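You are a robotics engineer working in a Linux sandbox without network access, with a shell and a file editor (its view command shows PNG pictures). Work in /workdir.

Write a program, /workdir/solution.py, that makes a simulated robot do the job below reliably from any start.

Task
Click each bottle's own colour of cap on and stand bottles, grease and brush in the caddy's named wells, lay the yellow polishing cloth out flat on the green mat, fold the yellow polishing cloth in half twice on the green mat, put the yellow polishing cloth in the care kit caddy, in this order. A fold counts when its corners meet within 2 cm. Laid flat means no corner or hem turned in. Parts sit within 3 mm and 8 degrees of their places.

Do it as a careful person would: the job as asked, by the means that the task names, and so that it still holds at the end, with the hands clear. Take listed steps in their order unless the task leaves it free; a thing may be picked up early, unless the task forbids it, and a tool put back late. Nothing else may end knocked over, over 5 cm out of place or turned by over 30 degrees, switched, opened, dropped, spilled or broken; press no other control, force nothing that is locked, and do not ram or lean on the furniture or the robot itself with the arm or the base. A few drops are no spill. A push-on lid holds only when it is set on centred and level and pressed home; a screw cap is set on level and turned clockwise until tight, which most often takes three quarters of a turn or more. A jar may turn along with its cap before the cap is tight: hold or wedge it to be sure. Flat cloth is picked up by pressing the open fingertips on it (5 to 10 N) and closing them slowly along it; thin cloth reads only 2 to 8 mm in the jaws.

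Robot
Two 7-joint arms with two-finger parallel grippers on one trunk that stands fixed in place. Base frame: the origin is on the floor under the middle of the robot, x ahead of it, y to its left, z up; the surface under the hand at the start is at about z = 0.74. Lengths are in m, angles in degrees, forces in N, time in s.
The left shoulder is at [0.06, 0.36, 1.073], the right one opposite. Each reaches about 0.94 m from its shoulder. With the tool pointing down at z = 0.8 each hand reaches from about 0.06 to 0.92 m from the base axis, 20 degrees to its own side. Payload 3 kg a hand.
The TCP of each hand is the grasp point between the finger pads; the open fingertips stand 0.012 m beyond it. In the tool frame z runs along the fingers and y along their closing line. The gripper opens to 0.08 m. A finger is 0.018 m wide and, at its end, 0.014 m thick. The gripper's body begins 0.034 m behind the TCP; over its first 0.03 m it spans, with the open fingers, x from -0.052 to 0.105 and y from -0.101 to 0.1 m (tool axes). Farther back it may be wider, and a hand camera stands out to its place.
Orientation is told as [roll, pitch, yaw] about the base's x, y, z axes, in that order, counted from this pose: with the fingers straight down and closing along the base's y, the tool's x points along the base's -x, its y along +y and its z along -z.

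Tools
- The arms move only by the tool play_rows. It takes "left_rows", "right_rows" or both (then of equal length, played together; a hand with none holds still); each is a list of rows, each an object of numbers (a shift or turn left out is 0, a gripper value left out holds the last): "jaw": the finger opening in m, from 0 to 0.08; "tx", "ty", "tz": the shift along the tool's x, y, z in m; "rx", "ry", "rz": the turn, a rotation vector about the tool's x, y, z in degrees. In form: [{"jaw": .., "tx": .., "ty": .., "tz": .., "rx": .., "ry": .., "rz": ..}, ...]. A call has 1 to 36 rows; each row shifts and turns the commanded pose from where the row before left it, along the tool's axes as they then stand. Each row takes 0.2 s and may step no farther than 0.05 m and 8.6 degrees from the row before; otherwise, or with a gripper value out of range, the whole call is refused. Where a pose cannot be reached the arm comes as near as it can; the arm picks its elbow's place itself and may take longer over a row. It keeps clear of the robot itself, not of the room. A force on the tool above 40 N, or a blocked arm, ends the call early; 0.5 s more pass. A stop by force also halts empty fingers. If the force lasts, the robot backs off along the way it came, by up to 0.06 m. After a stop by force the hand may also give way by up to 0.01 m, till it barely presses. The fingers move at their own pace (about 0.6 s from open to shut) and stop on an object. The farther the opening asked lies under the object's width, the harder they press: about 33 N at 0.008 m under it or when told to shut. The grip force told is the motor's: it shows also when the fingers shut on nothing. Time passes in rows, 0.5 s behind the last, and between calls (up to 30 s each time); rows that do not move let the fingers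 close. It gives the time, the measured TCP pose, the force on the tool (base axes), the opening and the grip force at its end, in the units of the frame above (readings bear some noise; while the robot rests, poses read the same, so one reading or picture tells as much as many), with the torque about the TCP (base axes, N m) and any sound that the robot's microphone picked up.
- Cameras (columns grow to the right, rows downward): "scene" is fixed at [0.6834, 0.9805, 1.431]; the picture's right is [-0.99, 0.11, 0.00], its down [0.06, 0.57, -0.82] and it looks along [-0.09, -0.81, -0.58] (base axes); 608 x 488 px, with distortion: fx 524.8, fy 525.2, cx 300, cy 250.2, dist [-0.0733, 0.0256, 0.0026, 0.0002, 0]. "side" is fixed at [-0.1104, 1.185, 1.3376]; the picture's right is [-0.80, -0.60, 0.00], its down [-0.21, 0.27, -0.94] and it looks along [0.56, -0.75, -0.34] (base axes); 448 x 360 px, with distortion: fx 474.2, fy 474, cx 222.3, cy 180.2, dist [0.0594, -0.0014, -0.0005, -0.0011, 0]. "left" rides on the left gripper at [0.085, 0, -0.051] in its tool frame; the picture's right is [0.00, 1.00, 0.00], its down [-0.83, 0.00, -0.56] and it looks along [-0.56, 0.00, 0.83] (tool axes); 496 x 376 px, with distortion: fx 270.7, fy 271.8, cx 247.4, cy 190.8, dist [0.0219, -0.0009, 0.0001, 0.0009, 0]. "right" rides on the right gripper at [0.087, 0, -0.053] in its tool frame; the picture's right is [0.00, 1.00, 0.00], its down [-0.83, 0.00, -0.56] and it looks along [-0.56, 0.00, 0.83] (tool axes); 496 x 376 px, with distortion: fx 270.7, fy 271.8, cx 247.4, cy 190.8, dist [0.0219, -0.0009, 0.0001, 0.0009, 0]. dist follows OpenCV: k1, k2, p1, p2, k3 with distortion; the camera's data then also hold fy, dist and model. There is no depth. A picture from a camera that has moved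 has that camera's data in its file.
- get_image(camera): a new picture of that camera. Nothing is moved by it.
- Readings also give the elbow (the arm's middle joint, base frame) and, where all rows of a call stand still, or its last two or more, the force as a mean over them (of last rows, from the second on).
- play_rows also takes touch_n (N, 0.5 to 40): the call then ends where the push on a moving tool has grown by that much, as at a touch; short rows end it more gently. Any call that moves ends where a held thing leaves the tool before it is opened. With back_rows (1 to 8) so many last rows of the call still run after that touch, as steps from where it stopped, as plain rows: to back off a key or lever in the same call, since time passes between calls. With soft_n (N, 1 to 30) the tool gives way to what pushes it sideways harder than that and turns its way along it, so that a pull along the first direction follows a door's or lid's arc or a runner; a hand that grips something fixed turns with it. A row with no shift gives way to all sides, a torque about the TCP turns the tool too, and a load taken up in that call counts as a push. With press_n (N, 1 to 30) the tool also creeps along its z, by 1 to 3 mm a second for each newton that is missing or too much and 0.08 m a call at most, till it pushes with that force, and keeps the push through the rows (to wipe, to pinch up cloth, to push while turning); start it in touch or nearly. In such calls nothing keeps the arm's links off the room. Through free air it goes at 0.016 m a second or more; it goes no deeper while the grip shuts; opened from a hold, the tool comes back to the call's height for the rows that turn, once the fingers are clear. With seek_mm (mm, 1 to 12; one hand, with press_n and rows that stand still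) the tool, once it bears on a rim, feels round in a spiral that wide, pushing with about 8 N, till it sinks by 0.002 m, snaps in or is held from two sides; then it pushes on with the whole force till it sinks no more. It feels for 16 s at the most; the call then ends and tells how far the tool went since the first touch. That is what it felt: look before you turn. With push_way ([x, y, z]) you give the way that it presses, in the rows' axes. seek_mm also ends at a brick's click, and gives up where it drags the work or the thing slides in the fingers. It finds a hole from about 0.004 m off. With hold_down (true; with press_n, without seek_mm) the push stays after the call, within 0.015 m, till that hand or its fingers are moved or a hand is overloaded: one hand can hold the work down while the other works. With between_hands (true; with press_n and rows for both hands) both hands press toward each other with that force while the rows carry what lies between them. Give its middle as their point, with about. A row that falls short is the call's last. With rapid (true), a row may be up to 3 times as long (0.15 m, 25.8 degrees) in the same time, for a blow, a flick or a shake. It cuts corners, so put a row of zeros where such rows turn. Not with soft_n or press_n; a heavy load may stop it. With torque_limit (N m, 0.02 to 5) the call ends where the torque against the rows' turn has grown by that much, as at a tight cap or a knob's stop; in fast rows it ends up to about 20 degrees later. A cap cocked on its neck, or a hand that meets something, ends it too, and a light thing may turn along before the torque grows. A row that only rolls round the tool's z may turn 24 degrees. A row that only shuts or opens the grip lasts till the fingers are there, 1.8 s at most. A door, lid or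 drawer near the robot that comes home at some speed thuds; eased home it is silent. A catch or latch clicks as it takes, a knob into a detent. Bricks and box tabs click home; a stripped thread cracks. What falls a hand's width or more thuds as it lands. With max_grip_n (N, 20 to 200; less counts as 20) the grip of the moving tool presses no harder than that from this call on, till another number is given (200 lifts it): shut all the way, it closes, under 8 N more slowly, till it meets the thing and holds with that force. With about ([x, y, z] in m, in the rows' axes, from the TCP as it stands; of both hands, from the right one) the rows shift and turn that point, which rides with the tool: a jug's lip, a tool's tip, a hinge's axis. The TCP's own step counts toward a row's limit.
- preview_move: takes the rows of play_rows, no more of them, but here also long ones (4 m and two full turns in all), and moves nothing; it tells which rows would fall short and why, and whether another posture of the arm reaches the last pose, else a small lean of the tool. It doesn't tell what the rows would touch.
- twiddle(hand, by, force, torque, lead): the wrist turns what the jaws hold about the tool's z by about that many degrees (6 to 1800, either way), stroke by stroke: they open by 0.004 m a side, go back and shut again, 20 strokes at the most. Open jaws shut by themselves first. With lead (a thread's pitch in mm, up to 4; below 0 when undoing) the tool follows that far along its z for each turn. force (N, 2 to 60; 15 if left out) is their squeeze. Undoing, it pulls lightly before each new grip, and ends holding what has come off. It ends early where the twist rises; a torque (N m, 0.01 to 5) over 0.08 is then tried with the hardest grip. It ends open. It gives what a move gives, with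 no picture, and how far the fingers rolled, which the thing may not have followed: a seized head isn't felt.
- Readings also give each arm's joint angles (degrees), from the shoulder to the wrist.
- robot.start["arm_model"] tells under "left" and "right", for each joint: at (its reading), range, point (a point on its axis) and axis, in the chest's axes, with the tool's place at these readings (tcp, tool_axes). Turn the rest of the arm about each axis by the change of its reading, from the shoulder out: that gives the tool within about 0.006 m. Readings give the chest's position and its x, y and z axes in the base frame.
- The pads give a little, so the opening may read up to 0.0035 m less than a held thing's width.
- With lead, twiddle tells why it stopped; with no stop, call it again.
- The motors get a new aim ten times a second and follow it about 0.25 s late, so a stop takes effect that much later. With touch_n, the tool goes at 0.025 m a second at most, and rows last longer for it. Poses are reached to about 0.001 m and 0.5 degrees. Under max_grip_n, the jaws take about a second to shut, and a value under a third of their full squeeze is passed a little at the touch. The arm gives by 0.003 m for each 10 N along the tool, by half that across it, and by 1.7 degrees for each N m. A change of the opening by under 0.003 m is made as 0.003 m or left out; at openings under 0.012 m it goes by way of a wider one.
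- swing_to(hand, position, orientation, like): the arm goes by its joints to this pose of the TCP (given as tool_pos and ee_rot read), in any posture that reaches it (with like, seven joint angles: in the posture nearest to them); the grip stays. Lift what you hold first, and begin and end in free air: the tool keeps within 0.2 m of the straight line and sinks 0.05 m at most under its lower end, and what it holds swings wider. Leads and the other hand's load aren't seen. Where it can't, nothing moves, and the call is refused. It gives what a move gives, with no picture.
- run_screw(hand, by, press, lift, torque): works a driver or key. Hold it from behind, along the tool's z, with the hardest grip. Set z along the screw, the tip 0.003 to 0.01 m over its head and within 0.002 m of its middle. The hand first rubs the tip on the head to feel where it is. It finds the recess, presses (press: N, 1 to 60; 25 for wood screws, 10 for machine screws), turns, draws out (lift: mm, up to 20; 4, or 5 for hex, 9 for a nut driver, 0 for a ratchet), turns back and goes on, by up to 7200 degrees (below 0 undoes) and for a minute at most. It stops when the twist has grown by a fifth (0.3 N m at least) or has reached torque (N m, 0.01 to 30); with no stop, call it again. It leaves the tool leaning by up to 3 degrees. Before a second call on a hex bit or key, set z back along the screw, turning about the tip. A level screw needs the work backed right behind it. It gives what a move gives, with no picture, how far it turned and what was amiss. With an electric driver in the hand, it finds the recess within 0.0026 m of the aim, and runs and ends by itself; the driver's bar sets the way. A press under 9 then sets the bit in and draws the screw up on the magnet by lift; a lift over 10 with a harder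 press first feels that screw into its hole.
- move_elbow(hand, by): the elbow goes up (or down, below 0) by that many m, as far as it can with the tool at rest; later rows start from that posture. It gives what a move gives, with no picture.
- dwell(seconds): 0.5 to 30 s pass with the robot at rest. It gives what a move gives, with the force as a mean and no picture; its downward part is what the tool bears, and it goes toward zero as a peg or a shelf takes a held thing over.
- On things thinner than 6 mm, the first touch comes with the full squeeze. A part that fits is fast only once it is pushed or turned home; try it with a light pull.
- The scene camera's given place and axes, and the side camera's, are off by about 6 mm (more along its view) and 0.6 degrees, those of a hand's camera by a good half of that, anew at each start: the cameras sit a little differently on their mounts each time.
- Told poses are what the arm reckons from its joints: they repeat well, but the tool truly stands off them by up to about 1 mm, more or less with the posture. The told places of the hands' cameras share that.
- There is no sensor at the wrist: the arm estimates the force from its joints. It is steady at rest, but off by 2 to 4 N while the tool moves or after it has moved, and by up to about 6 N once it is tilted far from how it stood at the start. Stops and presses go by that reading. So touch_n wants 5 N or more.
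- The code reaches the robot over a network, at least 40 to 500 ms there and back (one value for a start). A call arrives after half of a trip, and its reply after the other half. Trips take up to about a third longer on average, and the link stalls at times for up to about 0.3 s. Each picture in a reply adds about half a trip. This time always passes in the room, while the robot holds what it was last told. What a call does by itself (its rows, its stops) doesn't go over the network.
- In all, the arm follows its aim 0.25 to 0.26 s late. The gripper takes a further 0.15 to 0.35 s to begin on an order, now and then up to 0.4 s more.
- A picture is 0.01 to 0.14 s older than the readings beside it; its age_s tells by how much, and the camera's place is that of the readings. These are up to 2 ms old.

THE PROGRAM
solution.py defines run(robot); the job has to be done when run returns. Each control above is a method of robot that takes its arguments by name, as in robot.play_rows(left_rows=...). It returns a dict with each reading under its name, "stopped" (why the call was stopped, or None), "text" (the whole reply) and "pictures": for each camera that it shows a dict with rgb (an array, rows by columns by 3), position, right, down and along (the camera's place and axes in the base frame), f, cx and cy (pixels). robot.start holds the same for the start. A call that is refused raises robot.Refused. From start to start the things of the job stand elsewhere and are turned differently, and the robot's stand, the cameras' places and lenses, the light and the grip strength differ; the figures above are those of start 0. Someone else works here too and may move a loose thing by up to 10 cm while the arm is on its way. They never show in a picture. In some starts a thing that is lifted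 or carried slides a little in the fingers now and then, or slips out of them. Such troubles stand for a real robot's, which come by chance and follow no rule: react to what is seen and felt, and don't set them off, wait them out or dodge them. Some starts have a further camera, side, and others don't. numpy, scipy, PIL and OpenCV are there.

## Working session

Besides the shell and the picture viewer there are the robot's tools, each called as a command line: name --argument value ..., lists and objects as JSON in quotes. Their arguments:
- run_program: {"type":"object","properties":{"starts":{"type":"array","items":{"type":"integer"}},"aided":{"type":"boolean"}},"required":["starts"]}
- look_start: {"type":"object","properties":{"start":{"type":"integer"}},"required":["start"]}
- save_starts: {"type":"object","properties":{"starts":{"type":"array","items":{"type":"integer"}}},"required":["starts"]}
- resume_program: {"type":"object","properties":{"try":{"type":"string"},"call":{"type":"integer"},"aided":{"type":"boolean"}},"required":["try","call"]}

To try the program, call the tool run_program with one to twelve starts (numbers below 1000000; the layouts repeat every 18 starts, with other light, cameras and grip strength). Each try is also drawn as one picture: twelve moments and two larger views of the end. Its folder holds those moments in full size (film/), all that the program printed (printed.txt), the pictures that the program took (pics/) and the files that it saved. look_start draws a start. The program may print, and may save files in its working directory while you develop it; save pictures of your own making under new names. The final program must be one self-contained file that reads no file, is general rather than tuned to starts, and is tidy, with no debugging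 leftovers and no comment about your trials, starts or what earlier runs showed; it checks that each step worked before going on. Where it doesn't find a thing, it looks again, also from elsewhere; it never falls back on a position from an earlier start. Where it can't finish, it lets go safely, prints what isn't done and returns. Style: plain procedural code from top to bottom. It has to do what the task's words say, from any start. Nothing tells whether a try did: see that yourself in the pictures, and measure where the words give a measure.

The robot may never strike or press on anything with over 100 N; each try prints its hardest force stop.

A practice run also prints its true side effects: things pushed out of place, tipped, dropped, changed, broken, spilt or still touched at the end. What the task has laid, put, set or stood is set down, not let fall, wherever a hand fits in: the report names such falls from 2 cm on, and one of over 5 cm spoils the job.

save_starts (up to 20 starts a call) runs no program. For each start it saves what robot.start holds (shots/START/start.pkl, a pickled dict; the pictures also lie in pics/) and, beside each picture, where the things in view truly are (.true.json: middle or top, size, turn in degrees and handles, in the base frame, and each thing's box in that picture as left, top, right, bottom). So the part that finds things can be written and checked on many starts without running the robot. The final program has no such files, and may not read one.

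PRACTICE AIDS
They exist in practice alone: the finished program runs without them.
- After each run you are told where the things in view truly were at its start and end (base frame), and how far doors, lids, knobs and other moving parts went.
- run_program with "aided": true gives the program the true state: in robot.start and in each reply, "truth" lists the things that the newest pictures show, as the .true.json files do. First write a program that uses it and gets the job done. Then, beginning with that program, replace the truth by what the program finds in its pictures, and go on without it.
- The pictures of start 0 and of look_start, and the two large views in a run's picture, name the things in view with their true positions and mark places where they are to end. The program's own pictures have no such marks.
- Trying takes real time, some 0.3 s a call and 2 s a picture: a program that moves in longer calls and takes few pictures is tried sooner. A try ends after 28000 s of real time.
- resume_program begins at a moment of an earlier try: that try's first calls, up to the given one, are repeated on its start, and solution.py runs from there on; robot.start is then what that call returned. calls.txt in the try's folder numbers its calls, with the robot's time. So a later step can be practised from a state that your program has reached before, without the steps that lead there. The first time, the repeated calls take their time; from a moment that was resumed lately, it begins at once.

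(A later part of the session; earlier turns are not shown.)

```bash
cd /workdir; cat src/p4_cloth.py
```

```text
# ---------------------------------------------------------------- pinching the cloth

def strong_hand():
    """The hand that reaches more of the mat."""
    return min(HANDS, key=lambda hand: distance(world['mat'], shoulder(hand)))


def see_cloth(span=0.4):
    """Looks at the whole cloth with a free hand's camera, from farther and from elsewhere if need be."""
    hands = [hand for hand in HANDS if hand not in world['pinched']]
    for count, place in enumerate([None] * 3 + [place for lookout in CLOTH_LOOKOUTS for place in (lookout, None)]):
        try:
            view = look_at(bench_point(*place) if place else at_height(world['cloth'], TABLE), span + 0.04 * (count % 3), hands)
        except Trouble as trouble:
            print(f'Could not look for the cloth from one place: {trouble}.')
            continue
        note_heaps(view)
        for hand in world['pinched']:
            view = hiding(view, box_corners(aims[hand], hand_boxes(0.0)))
        cloth = find_cloth(view)
        if cloth and cloth['area'] > 0.006:
            world['cloth'], world['eye'] = cloth['middle'], view['at']
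            if cloth['whole'] or world['pinched']:
                return cloth
    raise Trouble('the cloth is not to be seen')


def brushing(places, height):
    """How deep the ends of a hand's body would dip into the T-shirt at some places, with the TCP at a height over the bench."""
    heights = cv2.dilate(world['heaps']['orange'], disc(2))
    cells = np.clip(np.round(grid_cells(world['heap_grid'], places)).astype(int), 0, np.array(heights.shape[::-1]) - 1)
    return np.maximum(heights[cells[..., 1], cells[..., 0]] - height - 0.03, 0)


def pinch_options(hand, corner, closing, slack, layers=1):
    """The costs and poses of a hand that pinches a corner, closing along a way or within some slack of it."""
    if distance(corner['at'], shoulder(hand)) > 0.9:
        return []
    points, inward, options = clutter('yellow', 'orange'), angle_of(corner['inward']), []
    for turn in range(-slack, slack + 1, 15):
        askew = wrap(closing + turn - inward, 180)
        way = heading(inward + askew)
        point = corner['at'] + PINCHES[layers]['inset'] * heading(inward - 0.6 * np.clip(askew, -45, 45)) + PINCHES[layers]['depth'] * way
        cost = abs(turn) / 20 + max(abs(askew) - 50, 0) / 10 + 40 * brushing(point + np.outer([-0.1, 0.1], way), TIP).max()
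        options += [(cost + more, pose) for more, pose in poses_at(
            hand, at_height(point, floor_at(point) + TIP), closing + turn + np.array([-90, 90]), PINCHES[layers]['jaw'], points, range(-30, 31, 6))]
    return options


def pair_options(left, right, slack, layers=1):
    """The costs and poses of both hands pinching a corner each, their pads along the hem and their cameras best outside."""
    line, options = unit(right['at'] - left['at']), []
    for hand, corner, inward in zip(HANDS, (left, right), (line, -line)):
        own = [(cost + 1.5 * (heading(pose[3]) @ inward < 0), pose) for cost, pose in pinch_options(hand, corner, angle_of(line) + 90, slack, layers)]
        options.append(sorted(own, key=lambda option: option[0])[:12 if slack else None])
    pairs = [(a[0] + b[0] + crowding(poses), poses) for a, b in itertools.product(*options) for poses in [{'left': a[1], 'right': b[1]}]]
    return sorted((pair for pair in pairs if np.isfinite(pair[0])), key=lambda pair: pair[0])[:30]


def crowding(poses):
    gap = arms_gap(poses)
    return 200 * max(0.033 - gap, 0) if gap > CROWD else np.inf


def closing_rows(pose, inward, layers):
    """Rows that shut the fingers. On folded cloth the inner one stays put: it pins all layers, and the outer one sweeps their edges up."""
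    if layers == 1:
        return [{'jaw': 0.0}, {}]
    side, openings = np.sign(tool_axes(pose)[:2, 1] @ inward), np.append(np.linspace(PINCHES[layers]['jaw'], 0.013, 8), 0.0)
    return [{'jaw': float(after), 'ty': float(side * min(before - after, 0.008) / 2)} for before, after in zip(openings, openings[1:])] + [{}] * 4


def pinch(poses, corners, layers=1):
    """Brings one or both hands over their corners, looks again where those lie, presses on them and shuts the fingers."""
    starts = {}
    for hand in sorted(poses, key=lambda hand: hand == strong_hand()):
        pose, corner = poses[hand], corners[hand]
        above = shifted(pose, dz=0.1)
        aside = shifted(above, *0.07 * unit((pose - aims[OTHER[hand]])[:2]))
        travel(hand, aside if world['pinched'] and can_reach(hand, aside) else above, jaw=PINCHES[layers]['jaw'])
        world['pinched'].add(hand)
        move(hand, above)
        pose = shifted(pose, *(corner_again(look(hand), corner, world['eye']) - corner['at']))
        starts[hand] = shifted(pose, *-0.012 * tool_axes(pose)[:, 2])
    move_hands({hand: [shifted(pose, dz=0.03), pose] for hand, pose in starts.items()}, step=0.015)
    rows = {hand + '_rows': [{}] * 7 + closing_rows(poses[hand], corners[hand]['inward'], layers) for hand in poses}
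    stopped = call('play_rows', **rows, press_n=PINCHES[layers]['press'], max_grip_n=20)['stopped']
    aims.update({hand: measured_pose(hand) for hand in poses})
    if stopped:
        raise Trouble(stopped)
    check_pinches(poses)
    move_hands({hand: [shifted(aims[hand], dz=0.04)] for hand in poses}, step=0.02, rest=1)
    check_pinches(poses, layers)


def check_pinches(hands=HANDS, layers=1):
    if any(width(hand) < PINCHES[layers]['least'] for hand in hands):
        raise Trouble('the fingers do not hold the cloth')


def farthest(hand, forward):
    """The pose that a hand comes to if it goes as much of a level way forward as it can."""
    poses = [lifted(hand, shifted(aims[hand], *share * np.array(forward)), 0.0) for share in (1.0, 0.8, 0.6, 0.4, 0.2)]
    return next((pose for pose in poses if can_reach(hand, pose) and room_gap(pose) > 0.002), aims[hand])


def release(*hands, forward=(0.0, 0.0)):
    """Opens the fingers and draws the hands back, after going some way forward: the rear finger then smooths the pinched edge out."""
    make_way(hands[0], [lifted(hands[0], aims[hands[0]], TRAVEL_Z)])
    swept = {hand: farthest(hand, forward) for hand in hands}
    move_hands({hand: [farthest(hand, 0.008 * unit(np.array(forward)))] for hand in hands}, jaw=0.018, rest=2)
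    clear = {hand: shifted(pose, *-0.05 * tool_axes(pose)[:, 2]) for hand, pose in swept.items()}
    move_hands({hand: [swept[hand], clear[hand], lifted(hand, clear[hand], TRAVEL_Z)] for hand in hands}, step=0.012)
    world['pinched'] -= set(hands)


def put_cloth_down():
    """After a mishap: lays what still hangs from the hands on the bench and lets go of it."""
    holders = [hand for hand in world['pinched'] if PINCHES[1]['least'] <= width(hand) < 0.02]
    if any(aims[hand][2] > MAT_TOP + 0.07 or not on_bench(aims[hand], 0.0) for hand in holders):
        keeper = 'right' if 'right' in holders else 'left'
        if OTHER[keeper] in world['pinched']:
            release(OTHER[keeper])
        drag_by_one(keeper)
    elif holders:
        move_hands({hand: [make_pose(at_height(aims[hand], min(aims[hand][2], floor_at(aims[hand][:2]) + 0.025)), aims[hand][3], aims[hand][4:])]
                    for hand in holders}, step=0.015)
    if world['pinched']:
        release(*world['pinched'])


# ---------------------------------------------------------------- laying the cloth

def drag_by_one(hand):
    """Hangs the cloth from one hand in front of the bench and drags it up over the edge. It trails out as a kite."""
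    places = [bench_point(0.0, -along, MAT_TOP + up) for along, up in KITE_PATH]
    lanes = [max(u for u in np.arange(-0.4, -0.159, 0.005) if distance(place + bench_point(u, 0.0) - bench_point(0.0, 0.0), shoulder('right')) < reach)
             for place, reach in zip(places, (0.77, 0.81, 0.83, 0.83, 0.79))]
    points, options = clutter('yellow', 'orange'), []
    for yaw in yaw_choices(hand, bench_point(-0.2, 0.0), world['mat_yaw'], 15):
        path = [reaching(hand, bench_point(u, -along, MAT_TOP + up), yaw) for u, (along, up) in zip(lanes, KITE_PATH)]
        cost = abs(wrap(yaw - world['mat_yaw'] - 15, 180)) / 20 + abs(yaw - bearing(hand, path[-1])) / 100
        options.append((cost + strain(hand, list(np.linspace(path[-2], path[-1], 8)) + path, points), path))
    if not cheapest(options):
        raise Trouble('the hand has no way to lay the cloth')
    path = [reaching(hand, at_height(aims[hand], MAT_TOP + KITE_PATH[0, 1] + 0.04), aims[hand][3]), *cheapest(options)[1]]
    make_way(hand, path)
    move(hand, *path[:2], step=0.03, rest=1)
    check_pinches([hand])
    move(hand, *path[2:4], step=0.025)
    move(hand, *path[4:], step=0.018)
    world['cloth'], world['leading'] = (path[-1][:2] + path[-2][:2]) / 2, [path[-1][:2]]
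    check_pinches([hand])


def station(sweep, along, up):
    """The poses of both hands at one place of a sweep.

    A sweep has a base point and a way to go, the line from the left hand to the right one and their span,
    and for each hand a grip: its yaw off that line, and how far its fingers lean toward the other hand.
    """
    middle, line = sweep['base'] + along * heading(sweep['way']), heading(sweep['line'])
    return {hand: reaching(hand, at_height(middle + side * sweep['span'] / 2 * line, MAT_TOP + up),
                           sweep['line'] + sweep[hand][0], -side * sweep[hand][1] * line) for hand, side in zip(HANDS, (-1, 1))}


def sweep_of(poses):
    """The sweep on which two hands stand."""
    line = wrap(angle_of(poses['right'] - poses['left']) + 90) - 90
    return {'base': (poses['left'] + poses['right'])[:2] / 2, 'way': 0.0, 'line': line, 'span': distance(poses['left'], poses['right']),
            **{hand: np.array([poses[hand][3] - line, -side * poses[hand][4:] @ heading(line)]) for hand, side in zip(HANDS, (-1, 1))}}


def strain(hand, poses, points):
    """What it costs a hand to pass through some poses of a sweep."""
    free = all(can_reach(hand, pose) and room_gap(pose, 0.03, points) > 0.002 and wrist_clears(hand, pose, points) for pose in poses)
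    return max(np.linalg.norm(pose[4:]) for pose in poses) / 20 if free else np.inf


def edge_sketches(span, skew):
    """Sweeps that drag the cloth up over the bench's front edge, the right hand leading by some skew; each with a cost."""
    end, line = bench_point(0.012 - MAT_SIZE[0] / 2, -EDGE_PATH[-1, 0])[:2], wrap(world['mat_yaw'] + skew - 90) - 90
    for slant in (0, 8, 16):
        way = world['mat_yaw'] - 90 + slant
        yield slant / 8, {'base': end - span / 2 * heading(line) - EDGE_PATH[-1, 0] * heading(way), 'way': way, 'line': line, 'span': span}


def open_sketches(span, places, ground):
    """For each line and way, the cost and the sweep whose base suits the arms best, with a stretch of its way lying on the mat."""
    bases = make_grid(bench_point(-0.08, 0.0), world['mat_yaw'], 0.15, 0.15, 0.006).reshape(-1, 2)
    natural = angle_of(sum(heading(bearing(hand, bench_point(-0.1, 0.0))) for hand in HANDS)) - 90
    for line, side in itertools.product(natural + wrap(world['mat_yaw'] + np.arange(0, 360, 10) - natural), (90, -90)):
        way, across = heading(line + side), heading(line)
        patch = bases[:, None] + [along * way + aside * (span / 2 + 0.01) * across for along in ground for aside in (-1, 1)]
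        costs = 300 * np.maximum(np.abs(bench_coords(patch)) + 0.006 - MAT_SIZE / 2, 0).max(axis=(1, 2))
        for hand, aside in zip(HANDS, (-1, 1)):
            spots = bases[:, None] + np.outer(places[:, 0], way) + aside * span / 2 * across
            far = np.linalg.norm(spots - shoulder(hand)[:2], axis=2).max(axis=1)
            costs += far + 25 * np.maximum(far - 0.79, 0) + 1000 * np.maximum(far - 0.885, 0)
            costs += 40 * np.maximum(*(brushing(spots + end * way, places[:, 1]).max(axis=1) for end in (-0.1, 0.1)))
        if abs(line - natural) < 80:
            yield costs.min(), {'base': bases[costs.argmin()], 'way': line + side, 'line': line, 'span': span}


def plan_sweep(sketches, places):
    """The best of some sketched sweeps, with the grips in which the arms pass its places (along, up); None if they can't."""
    points, now, plans = clutter('yellow', 'orange'), sweep_of(aims) if world['pinched'] else None, []
    for cost, sketch in sorted(sketches, key=lambda sketch: sketch[0])[:14]:
        grips = []
        for hand in HANDS:
            options = []
            for grip in itertools.product(range(-360, 541, 180), (0, 6, 12, 18, 24)):
                poses = [station({**sketch, 'left': grip, 'right': grip}, *place)[hand] for place in places] \
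                    if -230 < (sketch['line'] + grip[0] - bearing(hand, sketch['base'])) * (1 if hand == 'left' else -1) < 135 else []
                if poses and np.isfinite(strain(hand, poses, points)):
                    change = np.abs(grip - now[hand]) @ [1 / 20, 1 / 60] if now else grip[1] / 20
                    options.append((change + strain(hand, poses, points), np.array(grip, float), poses))
            grips.append(options)
        for left, right in itertools.product(*grips):
            crowded = max(crowding({'left': a, 'right': b}) for a, b in zip(left[2], right[2])) / (3 if now else 1)
            turn = abs(sketch['line'] - now['line']) / 60 if now else 0
            plans.append((cost + left[0] + right[0] + crowded + turn, {**sketch, 'left': left[1], 'right': right[1]}))
    return cheapest(plans) and cheapest(plans)[1]


def follow(stations, **options):
    move_hands({hand: [poses[hand] for poses in stations] for hand in HANDS}, **options)
    check_pinches()


def lay_by_two(skew=0.0):
    """Hangs the cloth from both hands and drags it out on the mat, over the bench's edge if the arms can do that."""
    now, path = sweep_of(aims), EDGE_PATH
    sweep = plan_sweep(edge_sketches(now['span'], skew), path)
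    if sweep is None:
        path = OPEN_PATH
        sweep = plan_sweep(open_sketches(now['span'], path[[0, -1]], (-SIDE / 2, SIDE / 2)), path[[0, -1]])
    if sweep is None:
        raise Trouble('the arms have no way to lay the cloth')
    goal = {**sweep, 'base': sweep['base'] + path[0, 0] * heading(sweep['way']), 'way': 0.0}
    follow([station({key: now[key] + share * (goal[key] - now[key]) for key in now}, 0.0, up * path[0, 1])
            for share, up in ((0.1, 0.4), (0.25, 0.7), (0.45, 0.95), (0.6, 1.0), (0.8, 1.0), (1.0, 1.0))], step=0.025, rest=2)
    follow([station(sweep, *place) for place in path[1:]], step=0.018)
    world['cloth'], world['leading'] = sweep['base'], [aims[hand][:2] for hand in HANDS]
    release(*HANDS, forward=0.04 * heading(sweep['way']))


# ---------------------------------------------------------------- spreading the cloth

def lies_flat(cloth):
    """Whether the cloth is a full square with four sharp corners, all of it on the mat."""
    tips = np.array([tip['at'] for tip in box_tips(cloth)])
    sharp = all(any(corner['quality'] > 0.2 and distance(corner['at'], tip) < 0.008 for corner in cloth['corners']) for tip in tips)
    full = np.linalg.norm(tips - np.roll(tips, 1, axis=0), axis=1).min() > SIDE - 0.006 and cloth['area'] > SIDE ** 2
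    return sharp and full and (np.abs(bench_coords(cloth['outline'])) < MAT_SIZE / 2 + 0.008).all()


def just_held(corner):
    return any(distance(corner['at'], place) < 0.06 for place in world['leading'])


def whole_hems(cloth):
    """The pairs of tips that look like the two ends of a hem, each with its flaws; those that were just held count as flawed."""
    hems = [(hem_flaws(cloth, *ends), ends) for ends in itertools.permutations([corner for corner in cloth['corners'] if corner['quality'] > 0.25], 2)]
    return [(flaws + 2 * sum(map(just_held, ends)), ends) for flaws, ends in hems if flaws < 5]


def lay_by_hem(cloth):
    """Lays the cloth out by the two corners of a hem. Tells whether it shows one that the hands can take."""
    best = cheapest((flaws + cost / 3, poses, {'left': left, 'right': right}) for flaws, ends in whole_hems(cloth)
                    for left, right in (ends, ends[::-1]) for cost, poses in pair_options(left, right, 30))
    if best:
        pinch(*best[1:])
        lay_by_two()
    return bool(best)


def lay_by_corner(cloth):
    """Takes the tip that is likeliest to be a corner and drags the cloth out by it. The right hand keeps its hold."""
    best = cheapest((cost / 6 - 3 * corner['quality'] - 10 * distance(corner['at'], cloth['middle']) + 2 * just_held(corner) + (hand == 'left'),
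                     hand, pose, corner) for corner in cloth['corners'] for hand in HANDS
                    for cost, pose in pinch_options(hand, corner, angle_of(corner['inward']), 75))
    if best is None:
        raise Trouble('no hand can get at the cloth')
    _, hand, pose, corner = best
    pinch({hand: pose}, {hand: corner})
    drag_by_one(hand)
    if hand == 'left':
        release(hand)


def lay_by_side(cloth):
    """While the right hand holds the kite's head, takes one of its side tips and lays it out by both: that frees a whole hem."""
    held, options = aims['right'][:2], []
    for side in () if whole_hems(cloth) else (90, -90):
        outward = heading(angle_of(cloth['middle'] - held) + side)
        tip = tip_of(cloth['outline'], held, outward, 0.34)
        corner = {'at': tip, 'inward': -outward}
        options += [(cost + crowding({'left': pose, 'right': aims['right']}) - 30 * (tip - held) @ outward, pose, corner)
                    for cost, pose in pinch_options('left', corner, angle_of(tip - held) + 90, 45) if distance(tip, held) > SIDE - 0.035]
    if cheapest(options):
        _, pose, corner = cheapest(options)
        pinch({'left': pose}, {'left': corner})
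        lay_by_two(20.0)
    else:
        release('right')


def spread(cloth):
    """Takes one step toward a flat cloth. A hem that didn't open the cloth out isn't tried again."""
    fruitless = world['by hem'] and cloth['area'] < 0.75 * SIDE ** 2
    world['by hem'] = False
    if world['pinched']:
        lay_by_side(cloth)
    elif not fruitless and lay_by_hem(cloth):
        world['by hem'] = True
    else:
        lay_by_corner(cloth)


# ---------------------------------------------------------------- folding and stowing the cloth

def cloth_side(cloth, poses):
    """On which side of the line from the left hand to the right one the cloth lies: 90 or -90."""
    return 90 * np.sign((cloth['middle'] - poses['left'][:2]) @ heading(sweep_of(poses)['line'] + 90))


def is_folded(cloth, folds):
    """Whether the outline is the full rectangle that so many good folds leave."""
    _, _, length, breadth = rectangle(cloth['outline'])
    return abs(length - SIDE / folds - 0.012) < 0.022 and abs(breadth - SIDE / 2 - 0.008) < 0.018 and cloth['area'] > 0.84 * length * breadth


def folding_sweep(cloth, poses):
    """The sweep on which two hands fold the cloth, once they have pinched it."""
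    sweep = sweep_of(poses)
    line = sweep['line'] + wrap(rectangle(cloth['outline'])[1] - sweep['line'], 90)
    way = line - cloth_side(cloth, poses)
    return {**sweep, 'line': line, 'way': way, 'base': sweep['base'] - FOLD_PATH[0, 0] * heading(way)}


def folding_cost(cloth, poses, points):
    stations = [station(folding_sweep(cloth, poses), *place) for place in FOLD_PATH[[1, -1]]]
    return sum(strain(hand, [poses[hand] for poses in stations], points) for hand in HANDS) + max(map(crowding, stations))


def lower_corner(hand, near, outward, way):
    """Where the corner of the cloth's lower half lies that a hand is heading for."""
    cloth = find_cloth(look(hand), MAT_TOP + 0.004)
    lying = cloth['outline'][(cloth['outline'] - aims[hand][:2]) @ way < -0.01] if cloth else np.zeros((0, 2))
    tip = tip_of(lying, near, outward - way, 0.08)
    if tip is None:
        raise Trouble("the cloth's lower half is not where it was left")
    return tip


def on_lower_corners(sweep, layers):
    """The sweep, moved so that it ends on the corners of the lower half. The hand that holds a fold follows the other one."""
    way, line, overhang = heading(sweep['way']), heading(sweep['line']), PINCHES[layers]['inset'] - 0.004
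    ends, shifts = {hand: sweep['base'] + side * sweep['span'] / 2 * line for hand, side in zip(HANDS, (-1, 1))}, {}
    for hand, outward in zip(HANDS, (-line, line)):
        if layers == 1 or outward @ heading(world['spines'][0]) < 0:
            shifts[hand] = lower_corner(hand, ends[hand], outward, way) - overhang * outward - ends[hand]
    left, right = (ends[hand] + shifts.get(hand, shifts.get(OTHER[hand])) for hand in HANDS)
    turn = wrap(angle_of(right - left) - sweep['line'])
    return {**sweep, 'base': (left + right) / 2, 'way': sweep['way'] + turn, 'line': sweep['line'] + turn,
            'span': min(distance(left, right), SIDE / layers - 2 * overhang)}


def fold(cloth, layers):
    """Takes a side by its corners, lifts it, and lays it over on to the opposite side. Tells whether the hands can get at one."""
    points, tips = clutter('yellow', 'orange'), box_tips(cloth)
    sides = [(tips[k], tips[(k + 1) % 4]) for k in range(0, 4, layers)]
    best = cheapest((cost + folding_cost(cloth, poses, points), poses, {'left': left, 'right': right})
                    for side in sides for left, right in (side, side[::-1]) for cost, poses in pair_options(left, right, 0, layers))
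    if best:
        pinch(*best[1:], layers)
        lay_over(folding_sweep(cloth, aims), layers)
    return bool(best)


def lay_over(sweep, layers):
    """Carries the pinched side over, correcting the aim on the way by the corners that it is to meet."""
    follow([station(sweep, *place) for place in FOLD_PATH[:-4]], step=0.012)
    for place in FOLD_PATH[-4:-1]:
        follow([station(sweep, *place)], step=0.012)
        sweep = on_lower_corners(sweep, layers)
    along, up = LANDING[layers]
    follow([station(sweep, along + 0.012, up + 0.012), station(sweep, along, up)], step=0.008)
    release(*HANDS, forward=-0.008 * heading(sweep['way']))
    world['cloth'], world['spines'] = sweep['base'] + SIDE / 4 * heading(sweep['way']), world['spines'][:layers - 1] + [sweep['way']]


def turn_strip(cloth):
    """Presses the open fingers on the once folded cloth and slides it to where both hands can fold it again."""
    hand, run = strong_hand(), FOLD_PATH[0, 0]
    places = np.array([(run, TIP), *FOLD_PATH[[1, -1]]])
    sweep = plan_sweep(open_sketches(SIDE / 2 - 0.03, places, (run + 0.02 - SIDE, run + 0.02)), places)
    if sweep is None:
        raise Trouble('the arms have no way to fold the cloth again')
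    here, along, _, _ = rectangle(cloth['outline'])
    there, points = sweep['base'] + (run + 0.02 - SIDE / 2) * heading(sweep['way']), clutter('yellow', 'orange')
    starts, ends = (poses_at(hand, at_height(place, MAT_TOP + TIP), [yaw - 90, yaw + 90], 0.08, points)
                    for place, yaw in ((here, along), (there, sweep['way'])))
    best = cheapest((a[0] + b[0] + abs(a[1][3] - b[1][3]) / 20, a[1], b[1]) for a, b in itertools.product(starts, ends))
    if best is None:
        raise Trouble('no hand can turn the cloth')
    _, start, end = best
    make_way(hand, [start, end])
    travel(hand, shifted(start, dz=0.05), jaw=0.08)
    move(hand, shifted(start, dz=0.01), step=0.015)
    call('play_rows', **{hand + '_rows': [{}] * 7}, press_n=7)
    aims[hand] = measured_pose(hand)
    move(hand, make_pose(at_height(end, aims[hand][2]), end[3]), step=0.006, turn=4, press_n=7)
    move(hand, shifted(end, dz=0.06), step=0.02)
    world['cloth'], world['spines'] = there, [world['spines'][0] + end[3] - start[3]]


def stow_cloth(cloth):
    """Takes the folded cloth by its last fold and lays it in the caddy's tray."""
    hand = strong_hand()
    middle, yaw, _, _ = rectangle(cloth['outline'])
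    across, outward = (heading(spine + wrap(yaw - spine, 90)) for spine in world['spines'])
    offsets = cloth['outline'] - middle
    spine = {'at': middle + (offsets[np.abs(offsets @ across) < 0.015] @ outward).max() * outward, 'inward': -outward}
    best = cheapest(pinch_options(hand, spine, angle_of(outward), 0, 4))
    if best is None:
        raise Trouble('the hand cannot get at the folded cloth')
    search('caddy')
    pinch({hand: best[1]}, {hand: spine}, 4)
    tray, points, lays = caddy_points(world['caddy'], TRAY), clutter('yellow'), []
    for way in world['caddy'][2] + np.arange(0, 360, 90):
        for yaw in yaw_choices(hand, tray, aims[hand][3] + way - angle_of(outward), 360):
            path = [reaching(hand, at_height(tray + along * heading(way), CADDY_FLOOR + up), yaw) for along, up in STOW_PATH]
            gap = min(room_gap(pose, 0.03, points[points[:, 2] > CADDY_TOP]) for pose in path)
            lays.append((abs(yaw - aims[hand][3]) / 100 + 200 * max(0.03 - gap, 0) if gap > 0.003 else np.inf, path))
    if not cheapest(lays):
        raise Trouble('the hand has no way into the tray')
    path = cheapest(lays)[1]
    make_way(hand, path)
    move(hand, lifted(hand, aims[hand], path[0][2]), path[0], step=0.015, turn=5, rest=3)
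    check_pinches([hand], 4)
    move(hand, *path[1:], step=0.012)
    release(hand)
    world['cloth'], world['spines'] = tray, [spine + path[0][3] - best[1][3] for spine in world['spines']]


def in_tray(cloth):
    return (np.abs(caddy_coords(cloth['outline']) - TRAY) < 0.095).all()


def cloth_step():
    """Looks at the cloth and does what it calls for next. Tells whether it lies folded in the tray."""
    cloth = see_cloth(0.3 if len(world['spines']) == 2 else 0.4)
    if world['spines'] and not is_folded(cloth, len(world['spines'])):
        print('The fold is not good enough; the cloth is spread out again.')
        world['spines'], world['leading'] = [], []
    if len(world['spines']) == 2:
        if in_tray(cloth):
            return True
        stow_cloth(cloth)
    elif world['spines']:
        if not fold(cloth, 2):
            turn_strip(cloth)
    elif world['pinched'] or not (lies_flat(cloth) and fold(cloth, 1)):
        spread(cloth)
    return False


def find_mat_closely():
    """Corrects the mat's place from a hand camera's view of all of it."""
    mat = find_mat([look_at(bench_point(-0.03, 0.0), 0.42)])
    if mat and distance(mat[0], world['mat']) < 0.04:
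        world['mat'], world['mat_yaw'] = mat
```

```bash
cd /workdir; cat src/p1_motion.py
```

```text
# ---------------------------------------------------------------- geometry

def heading(angle):
    return np.array([np.cos(np.radians(angle)), np.sin(np.radians(angle))])


def angle_of(vector):
    return np.degrees(np.arctan2(vector[1], vector[0]))


def wrap(angle, period=360.0):
    return (angle + period / 2) % period - period / 2


def unit(vector):
    return vector / max(np.linalg.norm(vector), 1e-9)


def distance(a, b):
    """Level distance between two points."""
    return float(np.hypot(a[0] - b[0], a[1] - b[1]))


def at_height(point, z):
    return np.array([point[0], point[1], z])


def make_pose(point, yaw, lean=(0.0, 0.0)):
    return np.array([*point, yaw, *lean], float)


def tilted(point, yaw, tilt):
    """A pose that leans about the fingers' closing line; a tilt above 0 points them away from the camera."""
    return make_pose(point, yaw, tilt * heading(yaw))


def shifted(pose, dx=0.0, dy=0.0, dz=0.0):
    return pose + [dx, dy, dz, 0, 0, 0]


def tool_axes(pose):
    lean, turn = (cv2.Rodrigues(np.radians(vector))[0] for vector in ([pose[5], -pose[4], 0.0], [0.0, 0.0, pose[3]]))
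    return lean @ turn @ FINGERS_DOWN


def measured(hand):
    """The TCP and the tool's axes as they read."""
    turn = Rotation.from_euler('xyz', readings[hand + '_ee_rot'], degrees=True).as_matrix()
    return np.array(readings[hand + '_tool_pos']), turn @ FINGERS_DOWN


def measured_pose(hand):
    """The pose as it reads, with the yaw unwrapped the way the wrist is wound."""
    point, axes = measured(hand)
    lean = unit(axes[:2, 2]) * np.degrees(np.arccos(np.clip(-axes[2, 2], -1, 1)))
    yaw = angle_of(-(tool_axes(make_pose(point, 0, lean)) @ FINGERS_DOWN).T @ axes[:, 0])
    joints = readings[hand + '_joint angles']
    wound = (joints[6] - joints[0] - joints[2]) * (1 if hand == 'left' else -1)
    return make_pose(point, wound + wrap(yaw - wound), lean)


def bench_point(u, v, z=TABLE):
    """Bench axes start at the mat's middle: u runs away from the caddy, v away from the wall."""
    return at_height(world['mat'] + u * heading(world['mat_yaw']) + v * heading(world['mat_yaw'] + 90), z)


def bench_coords(points):
    axes = np.array([heading(world['mat_yaw']), heading(world['mat_yaw'] + 90)])
    return (np.asarray(points)[..., :2] - world['mat']) @ axes.T


# ---------------------------------------------------------------- what an arm can do

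def shoulder(hand):
    return np.array(readings['chest position']) + world['shoulders'][hand]


def bearing(hand, point):
    return angle_of(point[:2] - shoulder(hand)[:2])


def wrist_of(hand, point, axes):
    flange = point - HAND_LENGTH * axes[:, 2]
    arm = unit(flange - shoulder(hand))
    return flange - WRIST_OFFSET * unit(arm - (arm @ axes[:, 2]) * axes[:, 2])


def stretch(hand, pose):
    return np.linalg.norm(wrist_of(hand, pose[:3], tool_axes(pose)) - shoulder(hand))


def can_reach(hand, pose):
    twist = (pose[3] - bearing(hand, pose)) * (1 if hand == 'left' else -1)
    return 0.22 < stretch(hand, pose) <= REACH + 1e-3 and -200 <= twist <= 105


def reaching(hand, point, yaw, lean=(0.0, 0.0)):
    """A pose at a point that leans farther outward, if the reach demands it."""
    for extra in range(47):
        pose = make_pose(point, yaw, lean + extra * heading(bearing(hand, point)))
        if stretch(hand, pose) <= REACH:
            break
    return pose


def in_reach(hand, point):
    return stretch(hand, make_pose(point, 0, 45 * heading(bearing(hand, point)))) <= REACH


def yaw_choices(hand, point, yaw, period=180):
    """The yaws, a period apart, that the wrist can take at a point."""
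    side = 1 if hand == 'left' else -1
    first = bearing(hand, point) + wrap(yaw - bearing(hand, point))
    return [y for y in first + np.arange(-360, 361, period) if -200 <= (y - bearing(hand, point)) * side <= 105]


def hand_boxes(jaw):
    finger = [[[-0.009, 0.009], [jaw / 2, jaw / 2 + 0.014], [-0.01, TIP]],
              [[-0.011, 0.011], [jaw / 2, jaw / 2 + 0.027], [-0.034, -0.01]]]
    twin = [[x, [-y[1], -y[0]], z] for x, y, z in finger]
    return np.concatenate([HAND_BOXES, finger, twin])


def box_corners(pose, boxes):
    corners = np.array([corner for box in boxes for corner in itertools.product(*box)])
    return pose[:3] + corners @ tool_axes(pose).T


def gap_to_points(pose, boxes, points):
    if not len(points):
        return 1.0
    local = ((points - pose[:3]) @ tool_axes(pose))[:, None, :]
    outside = np.maximum(np.maximum(boxes[:, :, 0] - local, local - boxes[:, :, 1]), 0)
    return float(np.linalg.norm(outside, axis=2).min())


def room_gap(pose, jaw=0.08, points=()):
    """The hand's least distance from the wall, the bench top (its fingers aside) and the points."""
    body = box_corners(pose, HAND_BOXES)
    return min(body[:, 2].min() - MAT_TOP, bench_coords(body)[:, 1].min() - world['wall'] - 0.01,
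               gap_to_points(pose, hand_boxes(jaw), points))


def wrist_clears(hand, pose, points):
    """Whether the wrist, which sinks as the hand leans, stays above the points."""
    offsets = points - wrist_of(hand, pose[:3], tool_axes(pose))
    return not ((np.hypot(offsets[:, 0], offsets[:, 1]) < 0.15) & (offsets[:, 2] > -0.066)).any()


def poses_at(hand, point, yaws, jaw, points, tilts=(0,), under=()):
    """The ways to have the TCP at a point, come from above, each as its cost and its pose."""
    tall, points = points[points[:, 2] > TABLE + 0.07], points[np.linalg.norm(points[:, :2] - point[:2], axis=1) < 0.17]
    options = []
    for tilt, wanted in itertools.product(tilts, yaws):
        for yaw in yaw_choices(hand, point, wanted, 360):
            pose = tilted(point + [0, 0, 1e-4 * abs(tilt)], yaw, tilt)
            if can_reach(hand, pose) and can_reach(hand, shifted(pose, dz=0.12)) and gap_to_points(pose, HAND_BOXES, under) > 0.002:
                gap = room_gap(pose, jaw, points)
                if gap > 0.003 and wrist_clears(hand, pose, tall) and unhindered(hand, pose) and unhindered(hand, shifted(pose, dz=0.12)):
                    cost = (abs(yaw - bearing(hand, point)) + 0.3 * abs(yaw - aims[hand][3])) / 120 + abs(tilt) / 10
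                    options.append((cost + 150 * max(0.02 - gap, 0), pose))
    return options


def cheapest(options):
    """Of some tuples that begin with a cost, the one that costs least; None if there is none."""
    return min((option for option in options if option and np.isfinite(option[0])), key=lambda option: option[0], default=None)


def arm_spheres(hand, pose):
    """The arm, elbow up, with the room that the robot keeps round it, as spheres: rows of x, y, z and radius."""
    axes, start = tool_axes(pose), shoulder(hand)
    wrist = wrist_of(hand, pose[:3], axes)
    span = min(np.linalg.norm(wrist - start), UPPER_ARM + FOREARM - 1e-3)
    along = unit(wrist - start)
    ahead = (span ** 2 + UPPER_ARM ** 2 - FOREARM ** 2) / (2 * span)
    elbow = start + along * ahead + unit([0, 0, 1] - along * along[2]) * np.sqrt(max(UPPER_ARM ** 2 - ahead ** 2, 0))
    spheres = [[*p, 0.085] for p in np.linspace(start, elbow, 4)] + [[*p, 0.085] for p in np.linspace(elbow, wrist, 7)]
    for x, y, z, radius in ((0, 0, -0.26, 0.075), (0, 0, -0.2, 0.075), (0, 0, -0.135, 0.06), (0, -0.07, -0.07, 0.042),
                            (0, 0, -0.07, 0.052), (0, 0.07, -0.07, 0.042), (0.088, 0, -0.06, 0.028), (0, 0, -0.01, 0.03)):
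        spheres.append([*(pose[:3] + axes @ [x, y, z]), radius])
    return np.array(spheres)


def arms_gap(poses):
    a, b = (arm_spheres(hand, poses[hand]) for hand in HANDS)
    return float((np.linalg.norm(a[:, None, :3] - b[:, :3], axis=2) - a[:, 3:] - b[:, 3]).min())


# ---------------------------------------------------------------- moving

def call(control, **arguments):
    try:
        reply = getattr(robot, control)(**arguments)
    except robot.Refused as refusal:
        raise Trouble(f'{control} was refused: {refusal}')
    readings.update({name: value for name, value in reply.items() if name != 'pictures'})
    return reply


def rows_through(hand, poses):
    point, axes = measured(hand)
    rows = []
    for pose in poses:
        next_axes = tool_axes(pose)
        step = [*(axes.T @ (pose[:3] - point)), *Rotation.from_matrix(axes.T @ next_axes).as_rotvec(degrees=True)]
        rows.append(dict(zip(('tx', 'ty', 'tz', 'rx', 'ry', 'rz'), map(float, step))))
        point, axes = pose[:3], next_axes
    return rows


def miss(hand, pose):
    """How far the hand stands from a pose, a degree counting as 2 mm."""
    point, axes = measured(hand)
    turn = Rotation.from_matrix(axes.T @ tool_axes(pose)).magnitude()
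    return np.linalg.norm(point - pose[:3]) + 0.002 * np.degrees(turn)


def move_hands(paths, step=0.04, turn=7.0, jaw=None, rest=0, **options):
    """Moves one or both hands through their waypoints. Tells whether a touch that was asked for ended it."""
    now = {hand: aims[hand] if miss(hand, aims[hand]) < 0.003 else measured_pose(hand) for hand in paths}
    poses = {hand: [] for hand in paths}
    for waypoints in zip(*paths.values()):
        legs = [goal - now[hand] for hand, goal in zip(paths, waypoints)]
        count = max(max(np.linalg.norm(leg[:3]) / step, (abs(leg[3]) + np.linalg.norm(leg[4:])) / turn) for leg in legs)
        count = max(1, int(np.ceil(count - 1e-6)))
        for hand, goal in zip(paths, waypoints):
            poses[hand] += list(np.linspace(now[hand], goal, count + 1)[1:])
            now[hand] = goal
    for hand in paths:
        poses[hand] += [now[hand]] * rest
    while any(poses.values()):
        rows = {hand + '_rows': rows_through(hand, poses[hand][:36]) for hand in paths}
        for hand in paths:
            if jaw is not None:
                rows[hand + '_rows'][0]['jaw'] = float(jaw)
            aims[hand], poses[hand] = poses[hand][:36][-1], poses[hand][36:]
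        stopped = call('play_rows', **rows, **options)['stopped']
        if not stopped and astray(paths) and 'out of reach' not in readings['text']:
            stopped = call('play_rows', **{hand + '_rows': rows_through(hand, [aims[hand]]) for hand in paths})['stopped']
        if stopped or astray(paths):
            aims.update({hand: measured_pose(hand) for hand in paths})
            if stopped and 'as much as was asked' in stopped:
                return True
            raise Trouble(stopped or 'an arm fell short')
    return False


def astray(hands):
    return any(miss(hand, aims[hand]) > 0.012 for hand in hands)


def move(hand, *waypoints, **options):
    return move_hands({hand: waypoints}, **options)


def set_jaws(hands, jaw, **options):
    """Opens or shuts the fingers where the hands stand."""
    stopped = call('play_rows', **{hand + '_rows': [{'jaw': float(jaw)}, {}] for hand in hands}, **options)['stopped']
    if stopped and jaw == 0:
        aims.update({hand: measured_pose(hand) for hand in hands})
        raise Trouble(stopped)


def width(hand):
    return readings[hand + '_width']


def lifted(hand, pose, z):
    """The same pose, no lower than z, leaning more if the reach demands it."""
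    return reaching(hand, at_height(pose, max(pose[2], z)), pose[3], pose[4:])


def path_gap(hand, waypoints):
    """How near a hand's arm comes to the other one on its way through some poses."""
    path = np.concatenate([np.linspace(a, b, 6)[1:] for a, b in zip([aims[hand]] + waypoints, waypoints)])
    return min(arms_gap({hand: pose, OTHER[hand]: aims[OTHER[hand]]}) for pose in path)


def unhindered(hand, pose):
    """Whether a pose is clear of the other arm, if that one holds the cloth and so can't make way."""
    return OTHER[hand] not in world['pinched'] or arms_gap({hand: pose, OTHER[hand]: aims[OTHER[hand]]}) > 0.012


def make_way(hand, waypoints):
    if OTHER[hand] not in world['pinched'] and path_gap(hand, waypoints) < 0.05:
        park(OTHER[hand], [aims[hand]] + waypoints)


def travel(hand, goal, z=TRAVEL_Z, **options):
    """Up, across above everything on the bench and round the other arm, and down to the goal."""
    raise_elbow(hand)
    legs = [lifted(hand, aims[hand], z), lifted(hand, goal, z), goal]
    if distance(aims[hand], goal) < 0.02 and abs(aims[hand][3] - goal[3]) < 10:
        legs = [goal]
    make_way(hand, legs)
    if len(legs) > 1 and path_gap(hand, legs) < 0.02:
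        middle = (legs[0] + legs[1]) / 2
        bends = [shifted(middle, *(aside * unit((middle - aims[OTHER[hand]])[:2]))) for aside in (0.0, 0.06, 0.12, 0.2, 0.3)]
        routes = [[legs[0], lifted(hand, bend, z), *legs[1:]] for bend in bends if in_reach(hand, bend[:3])]
        legs = max(routes or [legs], key=lambda route: min(path_gap(hand, route), 0.03))
    starts = [aims[hand]] + legs
    move(hand, *([leg for leg, start in zip(legs, starts) if np.abs(leg - start).max() > 1e-4] or [goal]), **options)


def park(hand, others):
    """Takes a hand back near its shoulder, clear of the wall and of the poses that the other hand is to take."""
    options = []
    for angle, span in itertools.product(range(-75, 76, 15), (0.3, 0.38)):
        pose = make_pose(at_height(shoulder(hand)[:2] + span * heading(angle), TABLE + 0.36), angle)
        gap = min(arms_gap({hand: pose, OTHER[hand]: other}) for other in others)
        options.append((min(gap, 0.16) - 5 * max(0.07 - room_gap(pose), 0) - 0.03 * distance(pose, aims[hand]) - 2e-4 * abs(angle), pose))
    goal = max(options, key=lambda option: option[0])[1]
    if miss(hand, goal) > 0.02:
        move(hand, lifted(hand, aims[hand], TRAVEL_Z + 0.05), goal)
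        raise_elbow(hand)


def raise_elbow(hand):
    """Undoes the sideways drift of the elbow that turns of the wrist bring about."""
    if abs(readings[hand + '_joint angles'][2]) > 45 and aims[hand][2] > TRAVEL_Z - 0.05:
        call('move_elbow', hand=hand, by=0.3)
```

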